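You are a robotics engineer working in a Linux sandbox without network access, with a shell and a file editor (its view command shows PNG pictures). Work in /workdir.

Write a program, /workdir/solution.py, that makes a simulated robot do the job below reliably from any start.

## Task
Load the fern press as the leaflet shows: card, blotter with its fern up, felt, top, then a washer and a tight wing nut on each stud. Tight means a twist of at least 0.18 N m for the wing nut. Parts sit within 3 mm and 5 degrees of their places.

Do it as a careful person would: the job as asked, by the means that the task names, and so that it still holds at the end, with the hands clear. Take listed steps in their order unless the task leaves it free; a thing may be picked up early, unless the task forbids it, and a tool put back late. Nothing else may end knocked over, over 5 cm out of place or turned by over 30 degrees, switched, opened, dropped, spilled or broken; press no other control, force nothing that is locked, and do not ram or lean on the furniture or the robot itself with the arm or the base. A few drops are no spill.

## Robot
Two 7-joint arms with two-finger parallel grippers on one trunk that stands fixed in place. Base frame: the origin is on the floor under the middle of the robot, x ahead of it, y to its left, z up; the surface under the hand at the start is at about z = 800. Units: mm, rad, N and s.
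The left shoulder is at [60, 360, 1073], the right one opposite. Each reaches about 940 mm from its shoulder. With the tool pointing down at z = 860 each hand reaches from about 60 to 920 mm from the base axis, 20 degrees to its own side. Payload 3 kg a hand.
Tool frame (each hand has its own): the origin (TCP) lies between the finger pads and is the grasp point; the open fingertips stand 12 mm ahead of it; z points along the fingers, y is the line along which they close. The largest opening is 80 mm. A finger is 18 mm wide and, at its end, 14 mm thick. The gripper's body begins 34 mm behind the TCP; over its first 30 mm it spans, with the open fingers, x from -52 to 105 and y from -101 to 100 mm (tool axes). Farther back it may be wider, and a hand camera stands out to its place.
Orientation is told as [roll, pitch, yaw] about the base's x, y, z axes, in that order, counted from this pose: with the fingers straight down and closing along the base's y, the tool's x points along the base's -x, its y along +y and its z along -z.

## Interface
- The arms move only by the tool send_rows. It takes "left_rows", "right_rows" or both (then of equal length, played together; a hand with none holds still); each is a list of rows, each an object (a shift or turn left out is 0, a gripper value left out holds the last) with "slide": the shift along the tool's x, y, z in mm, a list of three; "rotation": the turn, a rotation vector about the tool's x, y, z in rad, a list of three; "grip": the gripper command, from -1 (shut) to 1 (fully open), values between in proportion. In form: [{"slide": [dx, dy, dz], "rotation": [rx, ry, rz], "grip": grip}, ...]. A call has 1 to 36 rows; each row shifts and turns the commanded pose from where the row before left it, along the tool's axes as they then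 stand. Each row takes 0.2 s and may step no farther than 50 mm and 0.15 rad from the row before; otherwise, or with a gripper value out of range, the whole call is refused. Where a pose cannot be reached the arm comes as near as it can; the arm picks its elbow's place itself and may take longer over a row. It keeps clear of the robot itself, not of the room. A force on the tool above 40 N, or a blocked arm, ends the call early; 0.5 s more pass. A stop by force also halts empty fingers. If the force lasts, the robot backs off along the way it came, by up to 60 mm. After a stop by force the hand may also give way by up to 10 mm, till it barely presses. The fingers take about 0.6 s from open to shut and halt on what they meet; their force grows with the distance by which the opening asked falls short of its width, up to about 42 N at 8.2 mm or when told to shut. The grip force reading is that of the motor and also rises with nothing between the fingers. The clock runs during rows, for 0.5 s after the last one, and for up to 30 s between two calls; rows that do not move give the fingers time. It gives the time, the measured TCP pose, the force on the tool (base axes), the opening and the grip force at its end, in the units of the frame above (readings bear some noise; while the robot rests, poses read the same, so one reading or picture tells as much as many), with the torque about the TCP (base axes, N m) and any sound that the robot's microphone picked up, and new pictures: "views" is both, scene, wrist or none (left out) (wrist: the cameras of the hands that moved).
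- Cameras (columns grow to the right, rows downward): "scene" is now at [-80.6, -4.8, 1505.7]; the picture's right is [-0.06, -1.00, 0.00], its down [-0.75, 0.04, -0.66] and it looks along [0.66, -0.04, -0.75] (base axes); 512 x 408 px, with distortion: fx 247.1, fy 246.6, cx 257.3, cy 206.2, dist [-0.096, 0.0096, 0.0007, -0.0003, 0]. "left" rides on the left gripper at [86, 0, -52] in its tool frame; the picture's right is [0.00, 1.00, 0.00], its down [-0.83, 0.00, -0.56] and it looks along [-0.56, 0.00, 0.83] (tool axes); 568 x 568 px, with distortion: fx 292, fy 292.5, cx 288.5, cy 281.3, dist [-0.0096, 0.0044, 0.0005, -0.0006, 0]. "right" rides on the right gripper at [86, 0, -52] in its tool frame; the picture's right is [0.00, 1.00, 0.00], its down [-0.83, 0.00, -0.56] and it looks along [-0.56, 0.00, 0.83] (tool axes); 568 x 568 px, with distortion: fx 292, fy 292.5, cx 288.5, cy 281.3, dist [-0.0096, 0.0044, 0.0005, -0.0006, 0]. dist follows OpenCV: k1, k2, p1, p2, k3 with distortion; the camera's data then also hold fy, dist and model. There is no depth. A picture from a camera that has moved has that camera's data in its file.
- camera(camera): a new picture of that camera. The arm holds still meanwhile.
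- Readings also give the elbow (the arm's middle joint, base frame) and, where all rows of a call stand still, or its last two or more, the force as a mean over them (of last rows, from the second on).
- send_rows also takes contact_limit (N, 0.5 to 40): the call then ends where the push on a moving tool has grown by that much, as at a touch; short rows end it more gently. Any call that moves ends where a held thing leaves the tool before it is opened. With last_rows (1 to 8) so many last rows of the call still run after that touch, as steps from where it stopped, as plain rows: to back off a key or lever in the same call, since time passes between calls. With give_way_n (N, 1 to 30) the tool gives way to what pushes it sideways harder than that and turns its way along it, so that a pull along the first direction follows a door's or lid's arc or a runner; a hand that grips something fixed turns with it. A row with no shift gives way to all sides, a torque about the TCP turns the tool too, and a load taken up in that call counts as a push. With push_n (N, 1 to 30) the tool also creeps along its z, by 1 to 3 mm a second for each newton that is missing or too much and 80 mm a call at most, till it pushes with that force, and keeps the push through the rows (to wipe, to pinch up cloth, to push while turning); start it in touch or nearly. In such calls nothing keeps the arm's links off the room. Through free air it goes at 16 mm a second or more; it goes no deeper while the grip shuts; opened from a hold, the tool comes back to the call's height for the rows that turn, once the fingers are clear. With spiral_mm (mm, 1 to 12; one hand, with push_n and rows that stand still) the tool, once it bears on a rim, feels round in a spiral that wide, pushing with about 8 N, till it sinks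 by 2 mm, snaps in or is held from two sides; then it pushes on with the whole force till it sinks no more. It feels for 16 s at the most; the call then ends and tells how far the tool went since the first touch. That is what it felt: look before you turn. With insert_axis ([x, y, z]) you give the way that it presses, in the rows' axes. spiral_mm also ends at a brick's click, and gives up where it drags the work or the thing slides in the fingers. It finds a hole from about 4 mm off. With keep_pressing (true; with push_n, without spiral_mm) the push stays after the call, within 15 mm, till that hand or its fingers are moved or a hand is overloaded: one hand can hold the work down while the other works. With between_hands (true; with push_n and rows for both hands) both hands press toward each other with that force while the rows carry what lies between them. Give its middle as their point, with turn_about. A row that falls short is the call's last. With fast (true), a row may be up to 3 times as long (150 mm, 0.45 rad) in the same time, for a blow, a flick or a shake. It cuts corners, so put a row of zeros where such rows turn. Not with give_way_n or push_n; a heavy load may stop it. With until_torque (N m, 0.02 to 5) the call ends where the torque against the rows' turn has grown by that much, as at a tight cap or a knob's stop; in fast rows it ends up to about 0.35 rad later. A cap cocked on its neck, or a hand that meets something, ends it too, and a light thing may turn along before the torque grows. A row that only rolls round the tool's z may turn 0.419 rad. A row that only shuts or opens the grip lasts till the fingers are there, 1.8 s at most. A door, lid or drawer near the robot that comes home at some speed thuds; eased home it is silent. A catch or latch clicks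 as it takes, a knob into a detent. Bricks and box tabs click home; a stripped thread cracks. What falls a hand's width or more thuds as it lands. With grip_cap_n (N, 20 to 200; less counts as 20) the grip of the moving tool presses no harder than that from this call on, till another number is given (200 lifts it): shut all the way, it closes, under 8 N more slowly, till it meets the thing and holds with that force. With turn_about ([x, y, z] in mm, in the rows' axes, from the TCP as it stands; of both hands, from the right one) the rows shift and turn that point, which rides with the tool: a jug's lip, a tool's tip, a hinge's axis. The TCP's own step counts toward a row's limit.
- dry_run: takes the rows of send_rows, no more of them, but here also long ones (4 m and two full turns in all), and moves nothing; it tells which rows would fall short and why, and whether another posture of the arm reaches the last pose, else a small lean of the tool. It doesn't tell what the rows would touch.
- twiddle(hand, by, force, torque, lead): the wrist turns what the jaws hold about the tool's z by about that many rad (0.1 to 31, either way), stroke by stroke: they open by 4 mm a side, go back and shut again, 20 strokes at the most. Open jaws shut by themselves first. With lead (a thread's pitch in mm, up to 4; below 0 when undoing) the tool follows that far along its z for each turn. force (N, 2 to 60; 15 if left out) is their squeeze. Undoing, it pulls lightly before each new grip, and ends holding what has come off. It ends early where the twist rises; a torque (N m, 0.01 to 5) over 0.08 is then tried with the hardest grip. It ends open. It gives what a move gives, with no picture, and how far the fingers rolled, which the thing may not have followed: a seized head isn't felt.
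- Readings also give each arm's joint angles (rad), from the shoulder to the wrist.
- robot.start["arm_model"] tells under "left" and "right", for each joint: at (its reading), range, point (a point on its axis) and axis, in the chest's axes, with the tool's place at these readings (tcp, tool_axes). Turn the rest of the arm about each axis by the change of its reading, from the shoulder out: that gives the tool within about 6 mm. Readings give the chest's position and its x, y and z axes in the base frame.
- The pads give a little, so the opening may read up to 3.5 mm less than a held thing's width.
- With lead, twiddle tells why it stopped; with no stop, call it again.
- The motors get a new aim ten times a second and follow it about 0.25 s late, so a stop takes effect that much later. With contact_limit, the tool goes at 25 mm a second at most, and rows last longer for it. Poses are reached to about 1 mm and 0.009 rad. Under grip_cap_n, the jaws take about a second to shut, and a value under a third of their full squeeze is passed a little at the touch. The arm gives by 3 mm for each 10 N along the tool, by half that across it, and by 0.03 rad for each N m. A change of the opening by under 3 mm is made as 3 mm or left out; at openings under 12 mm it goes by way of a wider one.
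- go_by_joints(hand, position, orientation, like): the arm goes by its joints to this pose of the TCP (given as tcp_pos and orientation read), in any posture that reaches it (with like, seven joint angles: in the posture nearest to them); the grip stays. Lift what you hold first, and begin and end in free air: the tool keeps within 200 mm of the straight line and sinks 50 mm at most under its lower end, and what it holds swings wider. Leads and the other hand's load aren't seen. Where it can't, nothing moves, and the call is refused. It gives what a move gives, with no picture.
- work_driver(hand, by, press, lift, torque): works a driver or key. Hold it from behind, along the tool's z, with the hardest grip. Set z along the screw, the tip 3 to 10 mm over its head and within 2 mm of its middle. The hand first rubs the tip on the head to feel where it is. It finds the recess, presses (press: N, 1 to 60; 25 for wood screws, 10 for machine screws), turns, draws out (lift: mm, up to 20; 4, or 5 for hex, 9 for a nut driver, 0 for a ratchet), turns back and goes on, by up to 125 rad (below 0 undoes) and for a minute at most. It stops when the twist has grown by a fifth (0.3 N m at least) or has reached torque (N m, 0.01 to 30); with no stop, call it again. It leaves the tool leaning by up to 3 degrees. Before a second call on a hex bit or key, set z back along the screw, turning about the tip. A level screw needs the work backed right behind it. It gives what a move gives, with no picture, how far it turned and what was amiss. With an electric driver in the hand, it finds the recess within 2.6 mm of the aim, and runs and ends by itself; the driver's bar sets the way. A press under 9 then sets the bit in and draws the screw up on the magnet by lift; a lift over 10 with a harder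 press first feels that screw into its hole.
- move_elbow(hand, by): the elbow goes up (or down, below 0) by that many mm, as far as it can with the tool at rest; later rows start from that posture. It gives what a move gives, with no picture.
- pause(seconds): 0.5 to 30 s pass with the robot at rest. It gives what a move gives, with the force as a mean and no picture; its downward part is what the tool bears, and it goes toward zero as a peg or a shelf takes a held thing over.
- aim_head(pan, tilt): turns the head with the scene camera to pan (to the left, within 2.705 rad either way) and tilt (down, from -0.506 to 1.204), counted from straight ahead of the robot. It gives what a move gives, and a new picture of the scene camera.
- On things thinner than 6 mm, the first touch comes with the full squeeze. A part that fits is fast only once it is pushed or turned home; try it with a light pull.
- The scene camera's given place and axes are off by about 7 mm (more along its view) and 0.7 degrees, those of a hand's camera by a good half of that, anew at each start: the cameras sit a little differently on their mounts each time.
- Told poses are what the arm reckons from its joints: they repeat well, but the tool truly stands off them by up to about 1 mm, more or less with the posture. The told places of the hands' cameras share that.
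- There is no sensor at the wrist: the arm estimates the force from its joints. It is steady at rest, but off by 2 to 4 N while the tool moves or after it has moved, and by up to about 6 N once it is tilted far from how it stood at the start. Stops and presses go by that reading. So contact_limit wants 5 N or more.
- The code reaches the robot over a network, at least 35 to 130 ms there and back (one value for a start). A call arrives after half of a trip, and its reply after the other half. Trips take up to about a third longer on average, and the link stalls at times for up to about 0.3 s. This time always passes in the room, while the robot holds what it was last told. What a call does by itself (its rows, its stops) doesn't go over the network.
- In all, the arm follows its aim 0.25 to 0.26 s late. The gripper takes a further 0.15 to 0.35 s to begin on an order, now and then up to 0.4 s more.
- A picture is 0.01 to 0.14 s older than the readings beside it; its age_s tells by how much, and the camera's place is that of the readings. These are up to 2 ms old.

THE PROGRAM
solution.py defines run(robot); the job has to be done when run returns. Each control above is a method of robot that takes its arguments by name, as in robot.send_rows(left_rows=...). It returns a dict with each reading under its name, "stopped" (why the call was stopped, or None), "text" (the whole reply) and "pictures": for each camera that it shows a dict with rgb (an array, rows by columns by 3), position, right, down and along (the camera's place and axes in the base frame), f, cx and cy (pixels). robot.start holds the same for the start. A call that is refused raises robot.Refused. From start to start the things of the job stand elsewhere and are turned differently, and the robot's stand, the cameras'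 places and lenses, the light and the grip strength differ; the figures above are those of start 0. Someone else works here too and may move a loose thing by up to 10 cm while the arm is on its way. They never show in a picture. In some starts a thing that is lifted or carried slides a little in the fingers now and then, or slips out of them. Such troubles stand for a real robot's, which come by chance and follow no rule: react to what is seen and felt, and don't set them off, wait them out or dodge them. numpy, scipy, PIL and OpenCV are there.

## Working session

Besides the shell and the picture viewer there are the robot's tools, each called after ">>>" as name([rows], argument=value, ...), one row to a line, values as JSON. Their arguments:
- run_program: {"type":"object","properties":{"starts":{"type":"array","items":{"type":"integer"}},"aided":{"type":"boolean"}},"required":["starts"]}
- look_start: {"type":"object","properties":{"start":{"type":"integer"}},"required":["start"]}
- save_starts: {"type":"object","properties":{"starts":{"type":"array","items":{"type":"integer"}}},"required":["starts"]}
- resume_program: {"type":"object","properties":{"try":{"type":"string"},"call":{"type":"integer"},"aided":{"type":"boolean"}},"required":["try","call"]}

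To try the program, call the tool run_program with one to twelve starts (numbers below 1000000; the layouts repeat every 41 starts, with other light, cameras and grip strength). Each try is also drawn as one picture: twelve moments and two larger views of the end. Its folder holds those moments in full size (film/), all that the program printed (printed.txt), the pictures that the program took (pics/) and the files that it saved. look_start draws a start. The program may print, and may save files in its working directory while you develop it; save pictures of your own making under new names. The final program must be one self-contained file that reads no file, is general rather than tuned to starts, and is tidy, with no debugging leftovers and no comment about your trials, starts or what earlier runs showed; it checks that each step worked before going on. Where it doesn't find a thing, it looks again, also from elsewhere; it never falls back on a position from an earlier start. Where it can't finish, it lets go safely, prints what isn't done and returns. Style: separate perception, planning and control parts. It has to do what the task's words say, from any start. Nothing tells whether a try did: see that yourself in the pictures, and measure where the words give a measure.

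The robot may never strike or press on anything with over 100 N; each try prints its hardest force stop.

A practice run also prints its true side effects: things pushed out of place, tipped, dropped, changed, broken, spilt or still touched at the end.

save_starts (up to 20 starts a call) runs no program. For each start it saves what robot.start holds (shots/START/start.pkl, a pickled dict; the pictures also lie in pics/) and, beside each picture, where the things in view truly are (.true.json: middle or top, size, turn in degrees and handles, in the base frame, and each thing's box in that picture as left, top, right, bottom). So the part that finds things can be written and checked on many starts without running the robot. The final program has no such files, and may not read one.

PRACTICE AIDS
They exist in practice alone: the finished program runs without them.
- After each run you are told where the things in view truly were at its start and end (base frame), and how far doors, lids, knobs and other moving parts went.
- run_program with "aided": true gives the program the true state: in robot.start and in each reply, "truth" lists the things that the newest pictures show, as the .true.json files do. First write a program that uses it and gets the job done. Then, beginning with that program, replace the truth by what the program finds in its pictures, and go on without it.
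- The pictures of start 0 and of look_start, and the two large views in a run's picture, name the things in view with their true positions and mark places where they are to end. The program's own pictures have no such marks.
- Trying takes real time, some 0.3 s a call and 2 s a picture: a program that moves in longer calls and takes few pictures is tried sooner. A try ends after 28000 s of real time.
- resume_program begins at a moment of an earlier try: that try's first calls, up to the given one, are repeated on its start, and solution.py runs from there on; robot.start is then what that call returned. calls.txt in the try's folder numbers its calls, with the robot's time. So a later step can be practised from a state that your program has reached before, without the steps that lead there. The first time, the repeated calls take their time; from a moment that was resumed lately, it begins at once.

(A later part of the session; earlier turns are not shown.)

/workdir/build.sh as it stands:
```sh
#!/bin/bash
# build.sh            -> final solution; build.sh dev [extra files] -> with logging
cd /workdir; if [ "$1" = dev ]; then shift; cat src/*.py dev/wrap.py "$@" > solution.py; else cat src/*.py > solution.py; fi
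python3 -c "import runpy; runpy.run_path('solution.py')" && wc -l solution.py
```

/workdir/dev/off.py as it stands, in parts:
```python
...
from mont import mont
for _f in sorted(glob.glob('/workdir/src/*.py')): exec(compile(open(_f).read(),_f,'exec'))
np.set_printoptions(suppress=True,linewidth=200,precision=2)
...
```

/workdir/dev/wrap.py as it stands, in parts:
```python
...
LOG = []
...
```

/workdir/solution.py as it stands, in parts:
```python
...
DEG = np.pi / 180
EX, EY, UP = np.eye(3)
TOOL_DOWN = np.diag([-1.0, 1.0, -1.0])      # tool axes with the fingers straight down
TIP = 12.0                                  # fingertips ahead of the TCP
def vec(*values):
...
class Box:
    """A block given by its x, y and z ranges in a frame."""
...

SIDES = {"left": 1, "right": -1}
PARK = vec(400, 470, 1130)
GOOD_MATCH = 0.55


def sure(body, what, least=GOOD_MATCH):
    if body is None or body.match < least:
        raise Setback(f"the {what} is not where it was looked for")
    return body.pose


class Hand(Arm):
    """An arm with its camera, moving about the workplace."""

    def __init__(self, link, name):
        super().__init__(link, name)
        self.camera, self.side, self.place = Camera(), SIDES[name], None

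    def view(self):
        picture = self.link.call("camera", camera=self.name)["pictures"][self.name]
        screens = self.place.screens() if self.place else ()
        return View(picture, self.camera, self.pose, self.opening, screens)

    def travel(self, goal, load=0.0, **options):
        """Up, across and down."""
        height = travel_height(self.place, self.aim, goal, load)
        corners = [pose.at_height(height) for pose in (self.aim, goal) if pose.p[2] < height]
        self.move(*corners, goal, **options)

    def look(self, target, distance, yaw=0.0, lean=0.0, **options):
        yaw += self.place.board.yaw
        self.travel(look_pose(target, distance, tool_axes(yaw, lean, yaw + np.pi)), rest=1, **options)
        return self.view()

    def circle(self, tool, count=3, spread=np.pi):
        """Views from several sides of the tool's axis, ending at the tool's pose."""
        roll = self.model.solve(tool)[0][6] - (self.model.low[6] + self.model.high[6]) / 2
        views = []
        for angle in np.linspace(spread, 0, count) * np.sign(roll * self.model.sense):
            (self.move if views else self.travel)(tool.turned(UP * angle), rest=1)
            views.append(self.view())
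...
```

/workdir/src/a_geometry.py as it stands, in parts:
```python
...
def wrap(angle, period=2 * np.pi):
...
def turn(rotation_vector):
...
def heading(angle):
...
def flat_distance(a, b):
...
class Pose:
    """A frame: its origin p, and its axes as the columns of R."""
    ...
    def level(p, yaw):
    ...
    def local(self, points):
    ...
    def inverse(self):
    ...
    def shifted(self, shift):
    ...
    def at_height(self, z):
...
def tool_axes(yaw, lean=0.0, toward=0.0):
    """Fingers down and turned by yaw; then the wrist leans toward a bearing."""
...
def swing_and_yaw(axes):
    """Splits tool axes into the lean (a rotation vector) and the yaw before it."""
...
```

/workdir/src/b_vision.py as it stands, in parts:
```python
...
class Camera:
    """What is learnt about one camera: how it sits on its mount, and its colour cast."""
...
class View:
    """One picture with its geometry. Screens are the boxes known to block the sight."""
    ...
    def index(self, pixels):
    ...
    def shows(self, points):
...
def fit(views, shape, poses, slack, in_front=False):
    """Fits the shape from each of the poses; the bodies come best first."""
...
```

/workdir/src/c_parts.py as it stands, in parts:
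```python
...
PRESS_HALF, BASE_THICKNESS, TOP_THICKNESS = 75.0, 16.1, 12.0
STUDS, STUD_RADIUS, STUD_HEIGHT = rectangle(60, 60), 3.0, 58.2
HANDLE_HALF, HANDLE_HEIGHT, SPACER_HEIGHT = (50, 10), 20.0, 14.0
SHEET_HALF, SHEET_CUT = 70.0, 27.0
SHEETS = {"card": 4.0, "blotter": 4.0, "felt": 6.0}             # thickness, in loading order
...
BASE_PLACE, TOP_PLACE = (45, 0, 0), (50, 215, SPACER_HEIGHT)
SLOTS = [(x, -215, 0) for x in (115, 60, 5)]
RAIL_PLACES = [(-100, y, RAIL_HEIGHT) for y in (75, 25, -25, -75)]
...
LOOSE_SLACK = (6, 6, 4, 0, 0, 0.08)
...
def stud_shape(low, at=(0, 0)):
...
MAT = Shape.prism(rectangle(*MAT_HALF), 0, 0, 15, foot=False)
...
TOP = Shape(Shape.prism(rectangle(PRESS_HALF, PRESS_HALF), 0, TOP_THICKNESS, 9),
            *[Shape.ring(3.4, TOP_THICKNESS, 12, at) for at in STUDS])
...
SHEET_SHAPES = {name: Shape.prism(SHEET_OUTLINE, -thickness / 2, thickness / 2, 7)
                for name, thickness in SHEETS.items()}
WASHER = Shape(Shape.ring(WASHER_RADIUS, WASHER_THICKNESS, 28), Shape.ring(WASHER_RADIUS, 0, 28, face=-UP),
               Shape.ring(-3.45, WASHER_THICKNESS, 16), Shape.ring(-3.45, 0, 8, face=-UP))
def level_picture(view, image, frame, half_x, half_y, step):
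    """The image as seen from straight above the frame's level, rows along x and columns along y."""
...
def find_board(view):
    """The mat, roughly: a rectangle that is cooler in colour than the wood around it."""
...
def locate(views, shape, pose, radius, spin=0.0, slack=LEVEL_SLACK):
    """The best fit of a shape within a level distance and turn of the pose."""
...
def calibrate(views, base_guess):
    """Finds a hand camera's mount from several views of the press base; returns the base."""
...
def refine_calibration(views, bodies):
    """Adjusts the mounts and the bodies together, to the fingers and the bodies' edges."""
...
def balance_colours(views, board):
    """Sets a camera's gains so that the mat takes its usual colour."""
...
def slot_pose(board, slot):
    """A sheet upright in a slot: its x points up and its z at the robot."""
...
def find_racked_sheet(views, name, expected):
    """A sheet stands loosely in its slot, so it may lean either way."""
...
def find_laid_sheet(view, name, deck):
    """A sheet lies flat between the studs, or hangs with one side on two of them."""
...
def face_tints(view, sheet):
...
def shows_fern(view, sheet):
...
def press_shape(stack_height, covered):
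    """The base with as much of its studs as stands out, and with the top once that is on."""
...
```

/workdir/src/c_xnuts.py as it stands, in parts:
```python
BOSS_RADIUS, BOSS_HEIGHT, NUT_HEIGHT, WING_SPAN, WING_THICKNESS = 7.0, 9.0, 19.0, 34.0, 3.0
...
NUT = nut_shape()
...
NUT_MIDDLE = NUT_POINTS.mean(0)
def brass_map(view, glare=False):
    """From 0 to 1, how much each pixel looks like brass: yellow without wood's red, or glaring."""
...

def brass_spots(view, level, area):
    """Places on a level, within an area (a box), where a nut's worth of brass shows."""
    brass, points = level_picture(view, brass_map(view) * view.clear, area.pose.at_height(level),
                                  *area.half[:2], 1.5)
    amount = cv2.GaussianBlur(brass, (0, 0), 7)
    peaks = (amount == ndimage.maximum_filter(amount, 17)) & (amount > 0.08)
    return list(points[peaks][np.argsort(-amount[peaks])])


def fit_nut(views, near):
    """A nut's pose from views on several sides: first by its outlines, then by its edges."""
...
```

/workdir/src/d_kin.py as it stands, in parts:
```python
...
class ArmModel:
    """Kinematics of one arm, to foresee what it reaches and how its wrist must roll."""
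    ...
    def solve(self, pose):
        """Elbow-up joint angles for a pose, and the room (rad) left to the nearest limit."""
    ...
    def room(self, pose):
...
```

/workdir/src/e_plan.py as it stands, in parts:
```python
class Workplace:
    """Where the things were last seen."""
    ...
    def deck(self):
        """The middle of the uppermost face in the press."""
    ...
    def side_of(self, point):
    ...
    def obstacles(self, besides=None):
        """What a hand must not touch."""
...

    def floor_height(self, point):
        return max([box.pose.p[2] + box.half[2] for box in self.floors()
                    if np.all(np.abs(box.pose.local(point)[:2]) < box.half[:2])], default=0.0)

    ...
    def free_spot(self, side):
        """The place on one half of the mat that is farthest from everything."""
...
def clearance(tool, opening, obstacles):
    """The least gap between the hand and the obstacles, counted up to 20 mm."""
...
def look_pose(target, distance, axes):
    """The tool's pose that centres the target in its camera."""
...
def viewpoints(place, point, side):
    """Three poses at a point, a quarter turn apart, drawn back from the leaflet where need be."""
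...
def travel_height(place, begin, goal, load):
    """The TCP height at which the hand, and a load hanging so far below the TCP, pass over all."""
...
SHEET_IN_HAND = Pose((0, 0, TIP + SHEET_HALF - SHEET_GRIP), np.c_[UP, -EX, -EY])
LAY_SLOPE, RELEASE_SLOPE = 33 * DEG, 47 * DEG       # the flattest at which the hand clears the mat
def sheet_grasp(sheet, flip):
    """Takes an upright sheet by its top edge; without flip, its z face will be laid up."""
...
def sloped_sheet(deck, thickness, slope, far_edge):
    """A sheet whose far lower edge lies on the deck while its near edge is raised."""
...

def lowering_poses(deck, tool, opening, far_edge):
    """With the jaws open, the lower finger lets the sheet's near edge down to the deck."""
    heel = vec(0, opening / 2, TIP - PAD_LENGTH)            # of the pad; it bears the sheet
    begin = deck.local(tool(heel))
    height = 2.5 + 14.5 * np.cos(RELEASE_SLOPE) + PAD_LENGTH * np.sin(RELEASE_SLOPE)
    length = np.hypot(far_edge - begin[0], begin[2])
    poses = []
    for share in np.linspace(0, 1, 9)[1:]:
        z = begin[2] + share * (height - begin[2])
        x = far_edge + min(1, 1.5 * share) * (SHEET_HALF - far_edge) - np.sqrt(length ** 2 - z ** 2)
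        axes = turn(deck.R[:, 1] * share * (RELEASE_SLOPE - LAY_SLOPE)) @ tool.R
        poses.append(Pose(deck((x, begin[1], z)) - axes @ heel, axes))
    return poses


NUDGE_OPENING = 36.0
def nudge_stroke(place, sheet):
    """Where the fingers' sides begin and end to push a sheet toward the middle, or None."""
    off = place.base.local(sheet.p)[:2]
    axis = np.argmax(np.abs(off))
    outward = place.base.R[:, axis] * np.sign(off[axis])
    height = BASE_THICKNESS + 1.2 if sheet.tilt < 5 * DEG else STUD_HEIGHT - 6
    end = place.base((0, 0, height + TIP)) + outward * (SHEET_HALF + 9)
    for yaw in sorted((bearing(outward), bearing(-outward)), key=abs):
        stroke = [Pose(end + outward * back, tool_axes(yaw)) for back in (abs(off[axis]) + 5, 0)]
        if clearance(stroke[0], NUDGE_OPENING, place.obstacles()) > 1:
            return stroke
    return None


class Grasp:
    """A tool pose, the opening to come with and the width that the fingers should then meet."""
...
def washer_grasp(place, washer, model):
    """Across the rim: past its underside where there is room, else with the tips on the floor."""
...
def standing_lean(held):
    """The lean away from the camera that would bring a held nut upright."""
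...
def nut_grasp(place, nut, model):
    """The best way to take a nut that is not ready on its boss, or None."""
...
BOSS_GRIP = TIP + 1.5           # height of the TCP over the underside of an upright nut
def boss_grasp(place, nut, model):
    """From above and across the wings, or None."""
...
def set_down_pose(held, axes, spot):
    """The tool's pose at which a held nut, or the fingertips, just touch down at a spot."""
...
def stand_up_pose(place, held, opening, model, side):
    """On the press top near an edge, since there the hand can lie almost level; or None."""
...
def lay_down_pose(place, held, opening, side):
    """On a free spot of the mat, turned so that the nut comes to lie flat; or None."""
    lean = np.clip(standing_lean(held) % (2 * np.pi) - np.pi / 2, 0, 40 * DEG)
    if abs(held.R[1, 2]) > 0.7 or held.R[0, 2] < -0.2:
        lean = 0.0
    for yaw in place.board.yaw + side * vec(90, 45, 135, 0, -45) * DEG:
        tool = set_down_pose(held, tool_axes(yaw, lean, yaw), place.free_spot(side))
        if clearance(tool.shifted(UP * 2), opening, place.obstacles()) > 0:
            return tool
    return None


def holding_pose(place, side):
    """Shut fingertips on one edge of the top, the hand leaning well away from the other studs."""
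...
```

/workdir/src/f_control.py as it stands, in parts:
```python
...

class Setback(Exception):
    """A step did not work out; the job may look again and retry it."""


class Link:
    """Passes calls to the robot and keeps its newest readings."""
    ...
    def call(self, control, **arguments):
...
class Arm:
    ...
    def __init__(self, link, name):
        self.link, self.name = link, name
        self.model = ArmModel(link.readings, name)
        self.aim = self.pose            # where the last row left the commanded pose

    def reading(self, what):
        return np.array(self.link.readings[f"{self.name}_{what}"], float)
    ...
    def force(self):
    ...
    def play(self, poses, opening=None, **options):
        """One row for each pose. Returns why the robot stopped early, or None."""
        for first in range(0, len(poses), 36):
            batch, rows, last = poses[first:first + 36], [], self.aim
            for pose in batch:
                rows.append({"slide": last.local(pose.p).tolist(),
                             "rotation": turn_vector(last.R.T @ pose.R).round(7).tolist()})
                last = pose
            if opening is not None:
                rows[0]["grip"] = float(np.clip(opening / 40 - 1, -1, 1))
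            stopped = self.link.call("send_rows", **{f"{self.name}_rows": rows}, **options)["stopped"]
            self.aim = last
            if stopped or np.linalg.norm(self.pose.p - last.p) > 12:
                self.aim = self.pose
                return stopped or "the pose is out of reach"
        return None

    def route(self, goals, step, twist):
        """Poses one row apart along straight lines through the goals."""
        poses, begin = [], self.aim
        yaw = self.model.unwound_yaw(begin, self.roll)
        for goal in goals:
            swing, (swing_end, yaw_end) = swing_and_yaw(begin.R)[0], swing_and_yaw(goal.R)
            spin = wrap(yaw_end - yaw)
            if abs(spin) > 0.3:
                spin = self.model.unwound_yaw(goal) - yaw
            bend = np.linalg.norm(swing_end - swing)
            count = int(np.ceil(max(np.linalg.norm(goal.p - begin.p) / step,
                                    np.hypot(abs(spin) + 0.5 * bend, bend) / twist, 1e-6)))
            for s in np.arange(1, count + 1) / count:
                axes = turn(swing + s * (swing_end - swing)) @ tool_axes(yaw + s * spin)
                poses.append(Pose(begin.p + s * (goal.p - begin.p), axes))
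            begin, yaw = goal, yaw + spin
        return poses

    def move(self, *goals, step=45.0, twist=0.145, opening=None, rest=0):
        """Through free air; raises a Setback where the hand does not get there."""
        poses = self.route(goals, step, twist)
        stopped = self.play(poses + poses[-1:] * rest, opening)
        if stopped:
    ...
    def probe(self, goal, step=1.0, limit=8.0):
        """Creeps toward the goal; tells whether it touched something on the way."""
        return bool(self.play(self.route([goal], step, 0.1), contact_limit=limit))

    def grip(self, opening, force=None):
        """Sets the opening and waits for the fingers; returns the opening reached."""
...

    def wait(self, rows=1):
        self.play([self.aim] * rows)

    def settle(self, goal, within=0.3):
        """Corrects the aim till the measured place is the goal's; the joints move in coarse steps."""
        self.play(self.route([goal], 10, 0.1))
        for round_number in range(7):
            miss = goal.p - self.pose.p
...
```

View /workdir/pics/a.png

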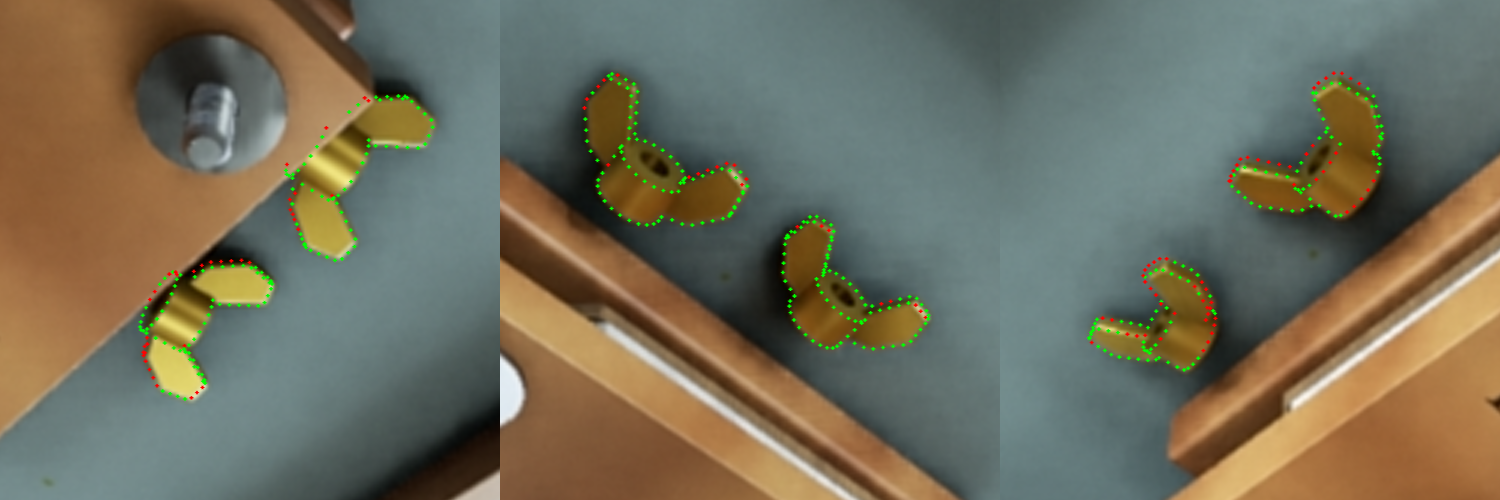

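```bash
cd /workdir; python3 - <<'E'
def sub(f,a,b,n=1):
    s=open(f).read(); assert a in s,(f,a); open(f,'w').write(s.replace(a,b,n))
P='src/e_plan.py'; C='src/f_control.py'
sub(P,'''    off = place.base.local(sheet.p)[:2]
    axis = np.argmax(np.abs(off))
    outward = place.base.R[:, axis] * np.sign(off[axis])
    height = BASE_THICKNESS + 1.2 if sheet.tilt < 5 * DEG else STUD_HEIGHT - 6
''','''    off = place.base.local(sheet((0, 0, -20)))[:2]
    axis = np.argmax(np.abs(off))
    outward = place.base.R[:, axis] * np.sign(off[axis])
    height = max(BASE_THICKNESS + 1.2, place.stack_height + 2 * SHEET_HALF * np.sin(sheet.tilt) - 15)
''')
sub(P,'''def lowering_poses(deck, tool, opening, far_edge):''','''def lowering_poses(deck, tool, opening, far_edge):''')
sub(C,'''        self.aim = self.pose            # where the last row left the commanded pose
''','''        self.aim = self.pose            # where the last row left the commanded pose
        self.held = None                # pose of what it carries, in the tool frame
''')
sub(C,'''            self.aim = last
            if stopped or''','''            self.aim = last
            if opening or self.opening < 1 or "left the tool" in str(stopped):
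                self.held = None
            if stopped or''')
sub(C,'''            bend = np.linalg.norm(swing_end - swing)
            count = int(np.ceil(max(np.linalg.norm(goal.p - begin.p) / step,
                                    np.hypot(abs(spin) + 0.5 * bend, bend) / twist, 1e-6)))
''','''            bend = np.linalg.norm(swing_end - swing)
            turn_rows = np.hypot(abs(spin) + 0.5 * bend, bend) / TURN_STEP
            if bend < 0.05 and abs(spin) > 0.5:         # rows that only roll may turn farther
                poses.append(Pose(begin.p, turn(swing_end) @ tool_axes(yaw)))
                swing, turn_rows = swing_end, abs(spin) / ROLL_STEP
            count = int(np.ceil(max(np.linalg.norm(goal.p - begin.p) / step, turn_rows, 1e-6)))
''')
sub(C,'def route(self, goals, step, twist):','def route(self, goals, step):')
sub(C,'''step=45.0, twist=0.145, opening=None, rest=0):''','''step=45.0, opening=None, rest=0):''')
sub(C,'self.route(goals, step, twist)','self.route(goals, step)')
sub(C,'self.route([goal], step, 0.1)','self.route([goal], step)')
sub(C,'self.route([goal], 10, 0.1)','self.route([goal], 10)')
sub(C,'def settle(self, goal, within=0.3):','def settle(self, goal, within=0.3, rounds=7):')
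sub(C,'for round_number in range(7):','for round_number in range(rounds):')
sub(C,'''class Setback(''','''TURN_STEP, ROLL_STEP = 0.145, 0.32          # of one row


class Setback(''')
sub(C,'''    def wait(self, rows=1):
        self.play([self.aim] * rows)

''','')
open(C,'a').write('''

SIDES = {"left": 1, "right": -1}
PARK = vec(400, 470, 1130)
PITCH, WING_CLEARANCE, STOP_TORQUE = 1.0, 44.0, 0.4


class Hand(Arm):
    """An arm with its camera, at work in the workplace."""

    def __init__(self, link, name):
        super().__init__(link, name)
        self.camera, self.side, self.place = Camera(), SIDES[name], None

    def view(self):
        picture = self.link.call("camera", camera=self.name)["pictures"][self.name]
        screens = self.place.screens() if self.place else ()
        return View(picture, self.camera, self.pose, self.opening, screens)

    def travel(self, goal, **options):
        """Up, across and down."""
        load = 0 if self.held is None else 2.4 * self.held.p[2]
        height = travel_height(self.place, self.aim, goal, load)
        corners = [pose.at_height(height) for pose in (self.aim, goal) if pose.p[2] < height]
        self.move(*corners, goal, **options)

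    def park(self):
        rest = Pose(PARK * (1, self.side, 1), tool_axes(-self.side * 45 * DEG))
        if self.place is None:
            self.move(self.aim.at_height(rest.p[2]), rest)
        elif np.linalg.norm(self.aim.p - rest.p) > 30:
            self.travel(rest)

    def look(self, target, distance, yaw=0.0, lean=0.0):
        yaw += self.place.board.yaw
        self.travel(look_pose(target, distance, tool_axes(yaw, lean, yaw + np.pi)), rest=1,
                    opening=80 if self.held is None else None)
        return self.view()

    def circle(self, point, last_yaw=None):
        """Views from three sides with the TCP at a point."""
        poses, views = viewpoints(self.place, point, self.side), []
        end = -self.aim.R[:, 0] if last_yaw is None else tool_axes(last_yaw)[:, 0]
        for pose in poses[::1 if poses[2].R[:, 0] @ end > 0 else -1]:
            (self.move if views else self.travel)(pose, rest=1, opening=80 if self.held is None else None)
            views.append(self.view())
        return views[::-1]

    def pick(self, grasp, thing, force=200, tolerance=2.0):
        """Comes down along the fingers and shuts them on a thing."""
        above, near = grasp.pose.at(0, 0, -22), grasp.pose.at(0, 0, -3)
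        self.travel(above, opening=grasp.opening)
        if self.probe(near, step=5, limit=10):
            self.move(above)
            raise Setback("the fingers came down on something")
        self.settle(near if grasp.on_floor else grasp.pose, 0.5, 2)
        if grasp.on_floor:
            self.probe(self.aim.shifted(-UP * 8))
            self.play([self.aim.shifted(-UP * 0.8)])
        held = self.pose.inverse() @ thing
        if self.grip(0, force) < 1 or abs(self.opening + 1.2 - grasp.width) > tolerance:
            self.grip(grasp.opening)
            self.move(above)
            raise Setback("the fingers missed")
        self.held = held

    def set_down(self, pose, opening):
        self.travel(pose.shifted(UP * 18))
        if not self.probe(pose.shifted(UP * 3), step=5):
            self.probe(pose.shifted(-UP * 8))
        self.grip(opening)

    def screw_stroke(self, nut, end_yaw, step):
        """Turns a gripped nut clockwise up to a yaw. Returns its new pose and whether it locked."""
        yaw = swing_and_yaw(self.aim.R)[1]
        angle = (yaw - end_yaw) % (2 * np.pi)
        begin = self.aim.p
        angles = np.linspace(0, angle, int(np.ceil(angle / step)) + 1)[1:]
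        stopped = self.play([Pose(begin - UP * PITCH * a / (2 * np.pi), tool_axes(yaw - a)) for a in angles],
                            until_torque=STOP_TORQUE)
        locked = bool(stopped) or self.opening > 2 * BOSS_RADIUS + 0.5
        turned = (yaw - swing_and_yaw(self.pose.R)[1] + 0.1) % (2 * np.pi) - 0.1
        print(f"stroke {turned/DEG:.0f}/{angle/DEG:.0f} op {self.opening}", self.pose.p - nut.p, self.force,
              f"T {self.reading('torque')[2]}", "LOCKED" if locked else "")
        if locked:
            turned -= np.arctan2(self.opening / 2 - 1, 9)
        return Pose.level(nut.p - UP * PITCH * turned / (2 * np.pi), yaw - turned), locked

    def regrip(self, nut, yaw):
        """Opens, rolls back around the nut and shuts on its boss again."""
        if self.opening < WING_CLEARANCE - 3:
            self.grip(WING_CLEARANCE)
        self.settle(Pose(nut.p + UP * BOSS_GRIP, tool_axes(yaw)), 0.5, 3)
        if abs(self.grip(0, 200) + 1.2 - 2 * BOSS_RADIUS) > 2.5:
            self.grip(WING_CLEARANCE)
            raise Setback("the fingers missed the nut's boss")
''')
E
cat > src/g_job.py <<'E'


# =============================================================================
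# The job
# =============================================================================

GOOD_MATCH = 0.55
# Places to look at on each half of the board, and how far the camera is turned outward (degrees).
SWEEPS = (((60, 190, 90), (-95, 230, 0), (-95, 70, 0)),
          ((150, 120, 90), (100, 330, 90), (-80, 330, 90), (-90, 100, 90)))
FEELING_OFFSETS = [np.zeros(3)] + [radius * heading((k + radius) * np.pi / 2) for radius in (0.8, 1.3) for k in range(4)]
HOLDING_FORCE = 10.0


def sure(body, what, least=GOOD_MATCH):
    if body is None or body.match < least:
        raise Setback(f"the {what} is not where it was looked for")
    return body.pose


def best(bodies):
    return max(bodies, key=lambda body: body.match, default=None)


class Job:
    def __init__(self, robot):
        self.link = Link(robot)
        self.hands = {name: Hand(self.link, name) for name in SIDES}
        self.place = None

    def other(self, hand):
        return self.hands["right" if hand.name == "left" else "left"]

    def take(self, name):
        """Gives one hand the table to itself."""
        self.other(self.hands[name]).park()
        return self.hands[name]

    def carrier(self):
        return next((hand for hand in self.hands.values() if hand.held is not None), None)

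    def attempt(self, step, *arguments, tries=5):
        for remaining in range(tries)[::-1]:
            try:
                return step(*arguments)
            except Setback as setback:
                print(f"{step.__name__}: {setback}")
                if not remaining:
                    raise

    # ---- finding things

    def survey(self):
        for hand in self.hands.values():
            hand.park()
        scene = View(self.link.call("camera", camera="scene")["pictures"]["scene"], Camera())
        board = find_board(scene)
        if board is None:
            raise Setback("the board is not in view")
        self.place = place = Workplace(board)
        views = []
        for hand in self.hands.values():
            own = []
            for x, y, distance, yaw in ((-25, 120, 390, 0), (0, 100, 275, -75), (-15, 20, 262, 70), (-25, 0, 200, 0)):
                target = place.base((x, y * hand.side, BASE_THICKNESS))
                hand.move(look_pose(target, distance, tool_axes(board.yaw + hand.side * yaw * DEG)), rest=1, opening=80)
                own.append(hand.view())
            base = calibrate(own, place.base)
            if hand.name == "left":
                hand.park()
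            place.base = sure(base, "press base", 0)
            views += own
        board = place.base.at(*-np.array(BASE_PLACE))
        mat = locate(views, MAT, board, 10, 1 * DEG, LOOSE_SLACK)
        top = locate(views, TOP, mat.pose.at(*TOP_PLACE), 15, 2 * DEG, LOOSE_SLACK)
        washers = [locate(views[3:] + views[:3], WASHER, mat.pose.at(*at), 8, 0, (6, 6, 4, 0, 0, 0))
                   for at in RAIL_PLACES]
        refine_calibration(views, [base] + [body for body in [mat, top] + washers if body.match > GOOD_MATCH])
        place.base, place.top = sure(base, "press base"), top.pose
        place.board = mat.pose.at_height(base.pose.p[2])
        place.washers = [washer.pose for washer in washers]
        place.racked = {name: slot_pose(place.board, slot) for name, slot in zip(SHEETS, SLOTS)}
        for hand in self.hands.values():
            hand.place = place
            balance_colours([view for view in views if view.camera is hand.camera], place.board)
        self.name_sheets()

    def name_sheets(self):
        """From the bluest to the brownest they are felt, blotter and card."""
        hand, warmth = self.take("right"), {}
        for sheet in list(self.place.racked.values())[::-1]:
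            warmth[sheet] = np.median(face_tints(self.view_racked(hand, sheet), sheet.at(0, 0, 3)).sum(1))
        self.place.racked = dict(zip(("felt", "blotter", "card"), sorted(warmth, key=warmth.get)))

    def track_base(self, views, radius=8.0):
        place = self.place
        shape = press_shape(place.stack_height, "top" in place.stack)
        body = locate(views, shape, place.base, radius, radius / 150, (6, 6, 0.5, 0, 0, 0.08))
        place.base = sure(body, "press base", 0.45 if radius < 20 else 0.6).at_height(place.board.p[2])

    def find_base(self, hand):
        """Looks where the press was, and all around if it is not there."""
        try:
            self.track_base([hand.look(self.place.deck((-10, 0, 0)), 200)])
        except Setback:
            wide = hand.look(self.place.deck((-10, 0, 0)), 340)
            wide.screens = []
            self.track_base([wide], 115)
            self.track_base([hand.look(self.place.deck((-10, 0, 0)), 200)])

    def sweep(self):
        """Wide views of the table, one half at a time."""
        for stations in SWEEPS:
            for name in sorted(SIDES, key=lambda name: self.hands[name].aim.p[2]):
                hand = self.take(name)
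                yield hand, [hand.look(self.place.board((x, y * hand.side, 0)), 260, -hand.side * yaw * DEG)
                             for x, y, yaw in stations]

    # ---- sheets

    def view_racked(self, hand, sheet):
        hand.travel(sheet_grasp(sheet.at(85, 0, 42), False), rest=1, opening=80)
        return hand.view()

    def load_sheet(self, name):
        hand = self.take("right")
        if hand.held is None and name in self.place.racked:
            self.pick_sheet(hand, name)
        if hand.held is not None:
            self.lay_sheet(hand, name)
        self.square_sheet(name)

    def pick_sheet(self, hand, name):
        expected = self.place.racked[name]
        view = self.view_racked(hand, expected)
        view.screens = []
        sheet = sure(find_racked_sheet([view], name, expected), name, 0.4)
        flip = name == "blotter" and shows_fern(view, sheet)
        hand.travel(sheet_grasp(sheet, flip).shifted(UP * 60), rest=1, opening=36)
        close = hand.view()
        close.screens = []
        sheet = sure(find_racked_sheet([view, close], name, sheet), name, 0.4)
        grasp = sheet_grasp(sheet, flip)
        hand.move(grasp.shifted(UP * 40), grasp, step=15)
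        if abs(hand.grip(0, 200) - SHEETS[name] + 1) > 2:
            hand.grip(36)
            raise Setback(f"the fingers missed the {name}")
        hand.held = SHEET_IN_HAND
        upright = grasp.shifted((sheet((-SHEET_HALF, 0, 0)) - grasp.p) * (1, 1, 0))
        hand.move(upright.shifted(UP * 5), upright.shifted(UP * 30), step=10)

    def watch_sheet(self, hand, name, radius):
        """Finds how the sheet sits in the hand, and where the base is, by the other hand's camera."""
        view = self.other(hand).view()
        body = locate([view], SHEET_SHAPES[name], hand.pose @ hand.held, radius, radius / 150,
                      (8, 8, 0.7, 0.005, 0.02, 0.1))
        hand.held = hand.pose.inverse() @ sure(body, f"held {name}", 0.45)
        view.screens.append(Box(body.pose, (-70, 70), (-70, 70), (-3, 3)))
        self.track_base([view])

    def lay_sheet(self, hand, name):
        place, thickness = self.place, SHEETS[name]
        far_edge = SHEET_HALF - 2.5 - 0.55 * thickness

        def goal(lift):
            return (sloped_sheet(place.deck, thickness, LAY_SLOPE, far_edge) @ hand.held.inverse()).shifted(UP * lift)

        place.racked.pop(name, None)
        height = travel_height(place, hand.aim, place.base, 2 * SHEET_HALF)
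        over = Pose(place.base((-10, -20, 0)), tool_axes(place.base.yaw + np.pi / 2))
        hand.move(hand.aim.at_height(height), over.at_height(height), goal(90), goal(55), step=35)
        self.other(hand).look(place.base((0, 0, 30)), 280, -np.pi / 2, 10 * DEG)
        self.watch_sheet(hand, name, 22)
        hand.move(goal(8), step=12, rest=1)
        self.watch_sheet(hand, name, 8)
        hand.move(goal(0.5), step=4)
        for opening in (30, 55):
            hand.grip(opening)
            hand.move(hand.aim.at(0, -12, 0), step=6)
        hand.grip(80)
        hand.move(*lowering_poses(place.deck, hand.aim, 80, far_edge))
        hand.move(hand.aim.shifted(-place.base.R[:, 0] * 34), step=4)
        hand.move(hand.aim.shifted(place.base.R @ (-10, -20, 90)))

    def square_sheet(self, name):
        """Checks that the sheet lies flat between the studs, and nudges it to the middle."""
        hand, place = self.take("right"), self.place
        for nudges_left in (3, 2, 1, 0):
            view = hand.look(place.deck((-10, 0, 0)), 190)
            self.track_base([view])
            sheet = sure(find_laid_sheet(view, name, place.deck), f"laid {name}")
            off = np.abs(place.base.local(sheet.p)[:2]).max()
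            stroke = nudge_stroke(place, sheet)
            if (off < 1.4 and sheet.tilt < DEG) or not nudges_left or not stroke:
                break
            hand.travel(stroke[0].shifted(UP * 10), opening=NUDGE_OPENING)
            hand.settle(stroke[0], 0.5)
            hand.move(hand.aim.shifted(stroke[1].p - hand.pose.p), step=1.5)
            hand.move(stroke[0])
        if off > 3 or sheet.tilt > DEG:
            raise Setback(f"the {name} lies off its place")
        place.stack.append(name)

    # ---- top

    def load_top(self):
        hand, place = self.take("left"), self.place
        if hand.held is None:
            self.find_base(hand)
            self.pick_top(hand)
        for aside, lift, radius in ((25, 22, 10), (22, 6, 4)):
            goal = place.base.at(aside, 0, STUD_HEIGHT + lift) @ hand.held.inverse()
            hand.move(hand.aim.at_height(goal.p[2]), goal, step=25, rest=1)
            view = hand.view()
            poses = [hand.pose @ hand.held.at(0, 0, -slid) for slid in np.arange(0, 16, 2.5)]
            top = sure(fit([view], TOP, poses, (4, 1, 6, 0.003, 0.05, 0.005))[0], "held top", 0.45)
            hand.held = hand.pose.inverse() @ top
            view.screens.append(Box(top, (-75, 75), (-75, 75), (0, TOP_THICKNESS)))
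            self.track_base([view], radius)
        hand.settle(place.base.at(0, 0, STUD_HEIGHT + 4) @ hand.held.inverse())
        seat = place.deck @ hand.held.inverse()
        hand.probe(hand.aim.at_height(seat.p[2] - 5), step=2)
        if hand.pose.p[2] > seat.p[2] + 3:
            raise Setback("the top did not go over the studs")
        hand.grip(45)
        place.stack.append("top")
        place.top = None

    def pick_top(self, hand):
        place = self.place
        view = hand.look(place.top((-10, 0, TOP_THICKNESS)), 200)
        top = sure(locate([view], TOP, place.top, 15, 4 * DEG, LOOSE_SLACK), "top")
        held = Pose((0, 0, TIP + 1.5 + TOP_THICKNESS), TOOL_DOWN)
        hand.pick(Grasp(top @ held.inverse(), 2 * HANDLE_HALF[1], 45), top, tolerance=3)
        hand.held = held
        hand.move(hand.aim.shifted(UP * 20), step=10)

    # ---- studs

    def pinpoint_stud(self, hand, number):
        """The stud's tip as this hand reckons it, and the last view of it."""
        place = self.place
        for again in (False, True):
            if again:
                self.find_base(hand)
            stud = place.stud(number)
            views = hand.circle(stud((0, 0, STUD_HEIGHT + 30)), place.outward(hand.side) + np.pi / 2)
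            body = locate(views, stud_shape(place.stack_height + 5), stud, 5, 0, (3, 3, 2, 0, 0, 0))
            if body.match > 0.45:
                break
        return sure(body, "stud", 0.45)((0, 0, STUD_HEIGHT)), views[0]

    def lower_onto_stud(self, hand, tip, depth):
        """Feels for the stud with the hole of the held part."""
        axes, hole = tool_axes(swing_and_yaw(hand.aim.R)[1]), hand.held.p
        for offset in FEELING_OFFSETS:
            hand.settle(Pose(tip + offset + UP * 2.5 - axes @ hole, axes))
            hand.probe(hand.aim.shifted(-UP * (2.5 + depth)), step=1.3)
            print("on stud", hand.pose(hole) - tip, hand.force)
            if hand.held is None:
                raise Setback("the part left the fingers")
            if hand.pose(hole)[2] < tip[2] - 4.5:
                return
            hand.move(hand.aim.shifted(UP * 4))
        raise Setback("the hole did not go over the stud")

    # ---- washers

    def inspect_washer(self, hand, expected):
        place = self.place
        views = hand.circle(expected.p + UP * 60)
        body = locate(views, WASHER, expected, 8, 0, (4, 4, 2, 0, 0, 0))
        place.washers = [pose for pose in place.washers if pose is not expected]
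        place.washers.append(sure(body, "washer"))
        return body.pose

    def pick_washer(self, number):
        place = self.place
        side = SIDES[place.side_of(place.stud(number).p)]
        washer = max(place.washers, key=lambda pose: side * place.board.local(pose.p)[1])
        hand = self.take(place.side_of(washer.p))
        washer = self.inspect_washer(hand, washer)
        grasp = washer_grasp(place, washer, hand.model)
        if grasp is None:
            raise Setback("there is no room to take the washer")
        hand.pick(grasp, washer)
        hand.held = Pose(hand.held.p * (1, 0, 1), TOOL_DOWN)
        hand.move(hand.aim.shifted(UP * 12), step=6, rest=1)
        self.check_washer_held(hand, hand.view())
        place.washers.remove(washer)
        return hand

    def check_washer_held(self, hand, view):
        poses = [view.tool @ hand.held.shifted(UP * slid) for slid in (0, 2, 4)]
        body = fit([view], WASHER, poses, (2, 0.5, 1, 0.01, 0.2, 0), True)[0]
        print("washer in hand", hand.held.p, view.tool.local(body.pose.p))
        if body.match < 0.45:
            hand.grip(30)
        sure(body, "held washer", 0.45)

    def load_washer(self, number):
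        place = self.place
        hand = self.carrier() or self.pick_washer(number)
        tip, view = self.pinpoint_stud(hand, number)
        self.check_washer_held(hand, view)
        self.lower_onto_stud(hand, tip, 9)
        hand.grip(30)
        hand.move(hand.aim.shifted(UP * 35), step=15, rest=1, opening=50)
        seat = Pose(tip).at_height(place.deck.p[2])
        sure(locate([hand.view()], WASHER, seat, 1.5, 0, (1, 1, 1, 0, 0, 0)), "washer on its stud", 0.45)
        place.washer_on.add(number)

    # ---- nuts

    def find_nuts(self):
        place = self.place
        for hand, views in self.sweep():
            seen = [pose(NUT_MIDDLE) for pose in place.nuts + list(place.nut_on.values())]
            for view, area in itertools.product(views, place.search_areas()):
                for spot in brass_spots(view, area):
                    if place.side_of(spot) == hand.name and all(flat_distance(spot, old) > 24 for old in seen):
                        nut = self.inspect_nut(hand, spot)
                        seen += [spot] if nut is None else [spot, nut(NUT_MIDDLE)]
            if len(place.nuts) + len(place.nut_on) >= len(STUDS):
                return

    def inspect_nut(self, hand, spot):
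        """Looks closely for a nut near a spot and notes it; returns its pose or None."""
        place = self.place
        above = vec(*spot[:2], max(spot[2] + 70, place.base.p[2] + 95))
        body = fit_nut(hand.circle(above), spot)
        print(f"[{len(LOG)-1}] nut {body.match:.2f}", place.board.local(body.pose.p), f"tilt {body.pose.tilt/DEG:.0f}")
        gone = [spot, body.pose(NUT_MIDDLE)]
        place.nuts = [pose for pose in place.nuts if min(flat_distance(pose(NUT_MIDDLE), p) for p in gone) > 9]
        if body.match < GOOD_MATCH or any(flat_distance(body.pose.p, old.p) < 9 for old in place.nut_on.values()):
            return None
        place.nuts.append(body.pose)
        return body.pose

    def pick_nut(self):
        """Takes a nut upright by its boss, after turning it over as often as that needs."""
        place = self.place
        if not place.nuts:
            self.find_nuts()
        if not place.nuts:
            raise Setback("no loose nut is in sight")
        nuts = sorted(place.nuts, key=lambda pose: flat_distance(pose.p, place.base.p))
        spot = next((nut for nut in nuts if nut_grasp(place, nut, self.hands[place.side_of(nut.p)].model)),
                    nuts[0])(NUT_MIDDLE)
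        for _ in range(5):
            hand = self.take(place.side_of(spot))
            nut = self.inspect_nut(hand, spot)
            if nut is None:
                raise Setback("the nut is not where it was looked for")
            grasp = boss_grasp(place, nut, hand.model) if nut.tilt < 10 * DEG else None
            if grasp is not None:
                hand.pick(grasp, nut)
                hand.held = Pose(hand.held.p * (1, 0, 1), TOOL_DOWN)
                place.nuts.remove(nut)
                hand.view()
                return hand
            spot = self.turn_nut(hand, nut)
        raise Setback("the nut does not stand up")

    def turn_nut(self, hand, nut):
        """Stands a nut on the press top if that can be done, else lays it where there is room."""
        place = self.place
        grasp = nut_grasp(place, nut, hand.model)
        if grasp is None:
            raise Setback("there is no room to take the nut")
        hand.pick(grasp, nut, force=20, tolerance=np.inf)
        place.nuts.remove(nut)
        hand.move(hand.aim.at(0, 0, -25), step=10, rest=1)
        view = hand.view()
        body = fit([view], NUT, [view.tool @ hand.held], (2, 2, 2, 0.3, 0.2, 0.3), True)[0]
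        print(f"[{len(LOG)-1}] nut in hand {body.match:.2f} op {hand.opening}/{grasp.width:.1f} lean {standing_lean(hand.held)/DEG:.0f}"
              f" -> {standing_lean(view.tool.inverse() @ body.pose)/DEG:.0f}", body.offset()[:3], body.offset()[3:] / DEG)
        if body.match > GOOD_MATCH:
            hand.held = view.tool.inverse() @ body.pose
        opening = hand.opening + 8
        pose = (stand_up_pose(place, hand.held, opening, hand.model, hand.side)
                or lay_down_pose(place, hand.held, opening, hand.side))
        spot = (pose @ hand.held)(NUT_MIDDLE)
        hand.set_down(pose, opening)
        print("set down", hand.pose.p - pose.p, hand.force)
        return spot

    def load_nut(self):
        place = self.place
        hand = self.carrier() or self.pick_nut()
        number = min(place.washer_on - set(place.nut_on), key=lambda number: -hand.side * STUDS[number][1])
        tip, view = self.pinpoint_stud(hand, number)
        self.lower_onto_stud(hand, tip, 10)
        nut, outward = hand.pose @ hand.held, place.outward(hand.side)
        hand.held, place.nut_on[number] = None, nut
        hand.play([Pose(hand.aim.p, tool_axes(outward + np.pi / 2))])
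        nut, _ = hand.screw_stroke(nut, outward - np.pi / 2, 0.4)
        hand.regrip(nut, outward + np.pi / 2)
        place.nut_on[number], _ = hand.screw_stroke(nut, outward, 0.4)
        hand.grip(WING_CLEARANCE)

    # ---- tightening

    def hold_press(self, hand):
        """Bears on the top's edge, since the press would spin before a nut is tight."""
        pose = holding_pose(self.place, hand.side)
        hand.travel(pose.shifted(UP * 10), opening=0)
        free = hand.force[2]
        if not hand.probe(pose.shifted(-UP * 10), step=2):
            raise Setback("the fingers did not meet the top")
        for _ in range(4):
            missing = HOLDING_FORCE - (hand.force[2] - free)
            print("hold", hand.pose.p - pose.p, hand.force, free)
            if missing < 1.5:
                break
            hand.play([hand.aim.shifted(-UP * missing / 6)])

    def tighten(self, hand, number):
        """Runs a nut down till it locks; returns how far it went."""
        place = self.place
        spot = place.stud(number).at_height(place.nut_on[number].p[2])(NUT_MIDDLE)
        seen = sure(fit_nut(hand.circle(spot + UP * 55), spot), "nut on its stud")
        outward = place.outward(hand.side)
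        yaw = outward + 30 * DEG + wrap(seen.yaw - outward - 30 * DEG, np.pi)
        nut = Pose.level(seen.p, yaw)
        hand.move(Pose(hand.aim.p, tool_axes(yaw)), Pose(nut.p + UP * (BOSS_GRIP + 5), tool_axes(yaw)), opening=WING_CLEARANCE)
        for _ in range(28):
            hand.regrip(nut, yaw)
            nut, locked = hand.screw_stroke(nut, outward - np.pi / 2, 0.4 if nut.p[2] > place.deck.p[2] + 4 else 0.25)
            place.nut_on[number], yaw = nut, outward + np.pi / 2
            if locked:
                break
        hand.grip(WING_CLEARANCE)
        print("tightened", number, nut.p[2] - place.deck.p[2], seen.p[2] - nut.p[2], self.other(hand).force)
        if not locked:
            raise Setback("the nut does not get tight")
        return seen.p[2] - nut.p[2]

    def tighten_side(self, name):
        hand = self.hands[name]
        holder = self.take(self.other(hand).name)
        self.find_base(holder)
        self.hold_press(holder)
        for number in range(len(STUDS)):
            if STUDS[number][1] * hand.side > 0:
                self.tighten(hand, number)
        hand.park()

    def run(self):
        self.attempt(self.survey, tries=1)
        for name in SHEETS:
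            self.attempt(self.load_sheet, name, tries=3)
        self.attempt(self.load_top, tries=3)
        self.attempt(self.find_base, self.hands["left"], tries=1)
        self.attempt(self.find_nuts, tries=2)
        for number in range(4):
            self.attempt(self.load_washer, number, tries=3)
        for number in range(4):
            self.attempt(self.load_nut, tries=3)
        for name in SIDES:
            self.attempt(self.tighten_side, name, tries=1)


def run(robot):
    Job(robot).run()
E
python3 - <<'E'
def sub(f,a,b,n=1):
    s=open(f).read(); assert a in s,(f,a); open(f,'w').write(s.replace(a,b,n))
sub('src/c_xnuts.py','''def brass_spots(view, level, area):
    """Places on a level, within an area (a box), where a nut's worth of brass shows."""
    brass, points = level_picture(view, brass_map(view) * view.clear, area.pose.at_height(level),
                                  *area.half[:2], 1.5)
    amount = cv2.GaussianBlur(brass, (0, 0), 7)
    peaks = (amount == ndimage.maximum_filter(amount, 17)) & (amount > 0.08)
    return list(points[peaks][np.argsort(-amount[peaks])])''','''def brass_spots(view, area):
    """Places over an area (a flat box) where a nut's worth of brass shows."""
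    brass, points = level_picture(view, brass_map(view) * view.clear, area.pose.at(0, 0, BOSS_RADIUS),
                                  *area.half[:2], 1.5)
    amount = cv2.GaussianBlur(brass, (0, 0), 7)
    spots = points[(amount == ndimage.maximum_filter(amount, 17)) & (amount > 0.08)]
    return spots[view.shows(spots)]''')
sub('src/e_plan.py','''    def floor_height(''','''    def search_areas(self):
        """Where loose parts may lie: on and around the mat, and on the press."""
        return [Box(self.board, (-215, 260), (-420, 420), (0, 0)), Box(self.deck, (-75, 75), (-75, 75), (0, 0))]

    def floor_height(''')
sub('src/e_plan.py','''    """On a free spot of the mat, turned so that the nut comes to lie flat; or None."""''','''    """On a free spot of the mat, turned so that the nut comes to lie flat."""''')
sub('src/e_plan.py','''    for yaw in place.board.yaw + side * vec(90, 45, 135, 0, -45) * DEG:
        tool = set_down_pose(held, tool_axes(yaw, lean, yaw), place.free_spot(side))
        if clearance(tool.shifted(UP * 2), opening, place.obstacles()) > 0:
            return tool
    return None''','''    tools = [set_down_pose(held, tool_axes(yaw, lean, yaw), place.free_spot(side))
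             for yaw in place.board.yaw + side * vec(45, 0, -45, -90) * DEG]
    return max(tools, key=lambda tool: min(clearance(tool.shifted(UP * 3), opening, place.obstacles()), 1))''')
E
cat > dev/after1.py <<'E'
def _after(robot):
    job = Job.me
    for name in SIDES: job.hands[name].park()
    hand = job.hands['left']; hand.look(job.place.deck.p, 200); hand.look(job.place.deck.p, 200, -np.pi/2, 35*DEG); hand.park()
E
./build.sh dev dev/after1.py
cat > /tmp/a.py <<'E'
import sys; sys.path.insert(0,'/workdir/dev')
from off import *
import tab
for s in (0,16,26,37,39,40):
    T=tab.load(s); c=[t for t in T if t['name']=='fern blotter'][0]['centre']; B=Pose((c[0]-5,c[1]+215,809.3))
    st=pickle.load(open(f'/workdir/shots/{s}/start.pkl','rb')); p=Workplace(B); p.stack=['card','blotter','felt','top']
    for h in SIDES: print(s,h,ArmModel(st,h).solve(holding_pose(p,SIDES[h])))
E
python3 /tmp/a.py
```

```text
1827 solution.py
0 left (array([0.22, 0.5 , 0.06, 2.13, 1.56, 1.04, 0.58]), np.float64(0.9099376959024088))
0 right (array([0.22, 0.5 , 0.06, 2.13, 1.56, 1.04, 0.58]), np.float64(0.9100964321463967))
16 left (array([0.16, 0.47, 0.01, 2.16, 1.49, 1.11, 0.56]), np.float64(0.8734089677332681))
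16 right (array([0.27, 0.53, 0.11, 2.07, 1.61, 0.97, 0.6 ]), np.float64(0.9643177545848998))
26 left (array([0.08, 0.71, 0.18, 1.78, 1.37, 1.01, 0.76]), np.float64(1.018452048718094))
26 right (array([0.08, 0.71, 0.18, 1.78, 1.37, 1.01, 0.76]), np.float64(1.0190681786205633))
37 left (array([0.54, 0.46, 0.12, 2.19, 1.92, 0.85, 0.49]), np.float64(0.8452437645823694))
37 right (array([ 0.18,  0.28, -0.22,  2.49,  1.4 ,  1.23,  0.39]), np.float64(0.5426808640634788))
39 left (array([0.17, 0.8 , 0.27, 1.65, 1.39, 0.87, 0.83]), np.float64(0.9327113568310733))
39 right (array([-0.04,  0.67,  0.1 ,  1.83,  1.28,  1.15,  0.71]), np.float64(1.0549083850184149))
40 left (array([ 0.33,  0.4 , -0.03,  2.28,  1.64,  1.06,  0.5 ]), np.float64(0.7532423748784369))
40 right (array([ 0.33,  0.4 , -0.03,  2.28,  1.64,  1.06,  0.5 ]), np.float64(0.7535531885955424))
```

```bash
cd /workdir; cat > dev/ed.py <<'E'
def sub(f,a,b,n=1):
    f='/workdir/src/'+{'A':'a_geometry','B':'b_vision','C':'c_parts','N':'c_xnuts','K':'d_kin','P':'e_plan','F':'f_control','J':'g_job'}[f]+'.py'
    s=open(f).read(); assert a in s,(f,a); open(f,'w').write(s.replace(a,b,n))
def between(f,a,b,new):
    f='/workdir/src/'+{'A':'a_geometry','B':'b_vision','C':'c_parts','N':'c_xnuts','K':'d_kin','P':'e_plan','F':'f_control','J':'g_job'}[f]+'.py'
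    s=open(f).read(); i=s.index(a); j=s.index(b,i+1) if b else len(s); open(f,'w').write(s[:i]+new+s[j:])
E
cd dev; python3 - <<'E'
from ed import *
sub('F','rows[0]["grip"] =','rows[:2][-1]["grip"] =')
sub('F','''        self.travel(above, opening=grasp.opening)
''','''        self.grip(grasp.opening)
        self.travel(above)
''')
sub('F','''        self.grip(opening)

''','''        self.grip(opening)
        self.move(self.aim.shifted(UP * 24), step=12)

''')
sub('F','''    def pick(self''','''    def close_views(self, spot):
        return self.circle(vec(*spot[:2], max(spot[2] + 55, self.place.base.p[2] + 97)))

    def pick(self''')
sub('J','views = hand.circle(expected.p + UP * 60)','views = hand.close_views(expected.p)')
sub('J','''        above = vec(*spot[:2], max(spot[2] + 70, place.base.p[2] + 95))
        body = fit_nut(hand.circle(above), spot)''','''        body = fit_nut(hand.close_views(spot), spot)''')
sub('J','fit_nut(hand.circle(spot + UP * 55), spot)','fit_nut(hand.close_views(spot), spot)')
sub('J','''        hand.move(Pose(hand.aim.p, tool_axes(yaw)), Pose(nut.p + UP * (BOSS_GRIP + 5), tool_axes(yaw)), opening=WING_CLEARANCE)
''','''        hand.grip(WING_CLEARANCE)
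        hand.travel(Pose(nut.p + UP * (BOSS_GRIP + 5), tool_axes(yaw)))
''')
E
cd ..; ./build.sh dev dev/after1.py
```

```text
1832 solution.py
```

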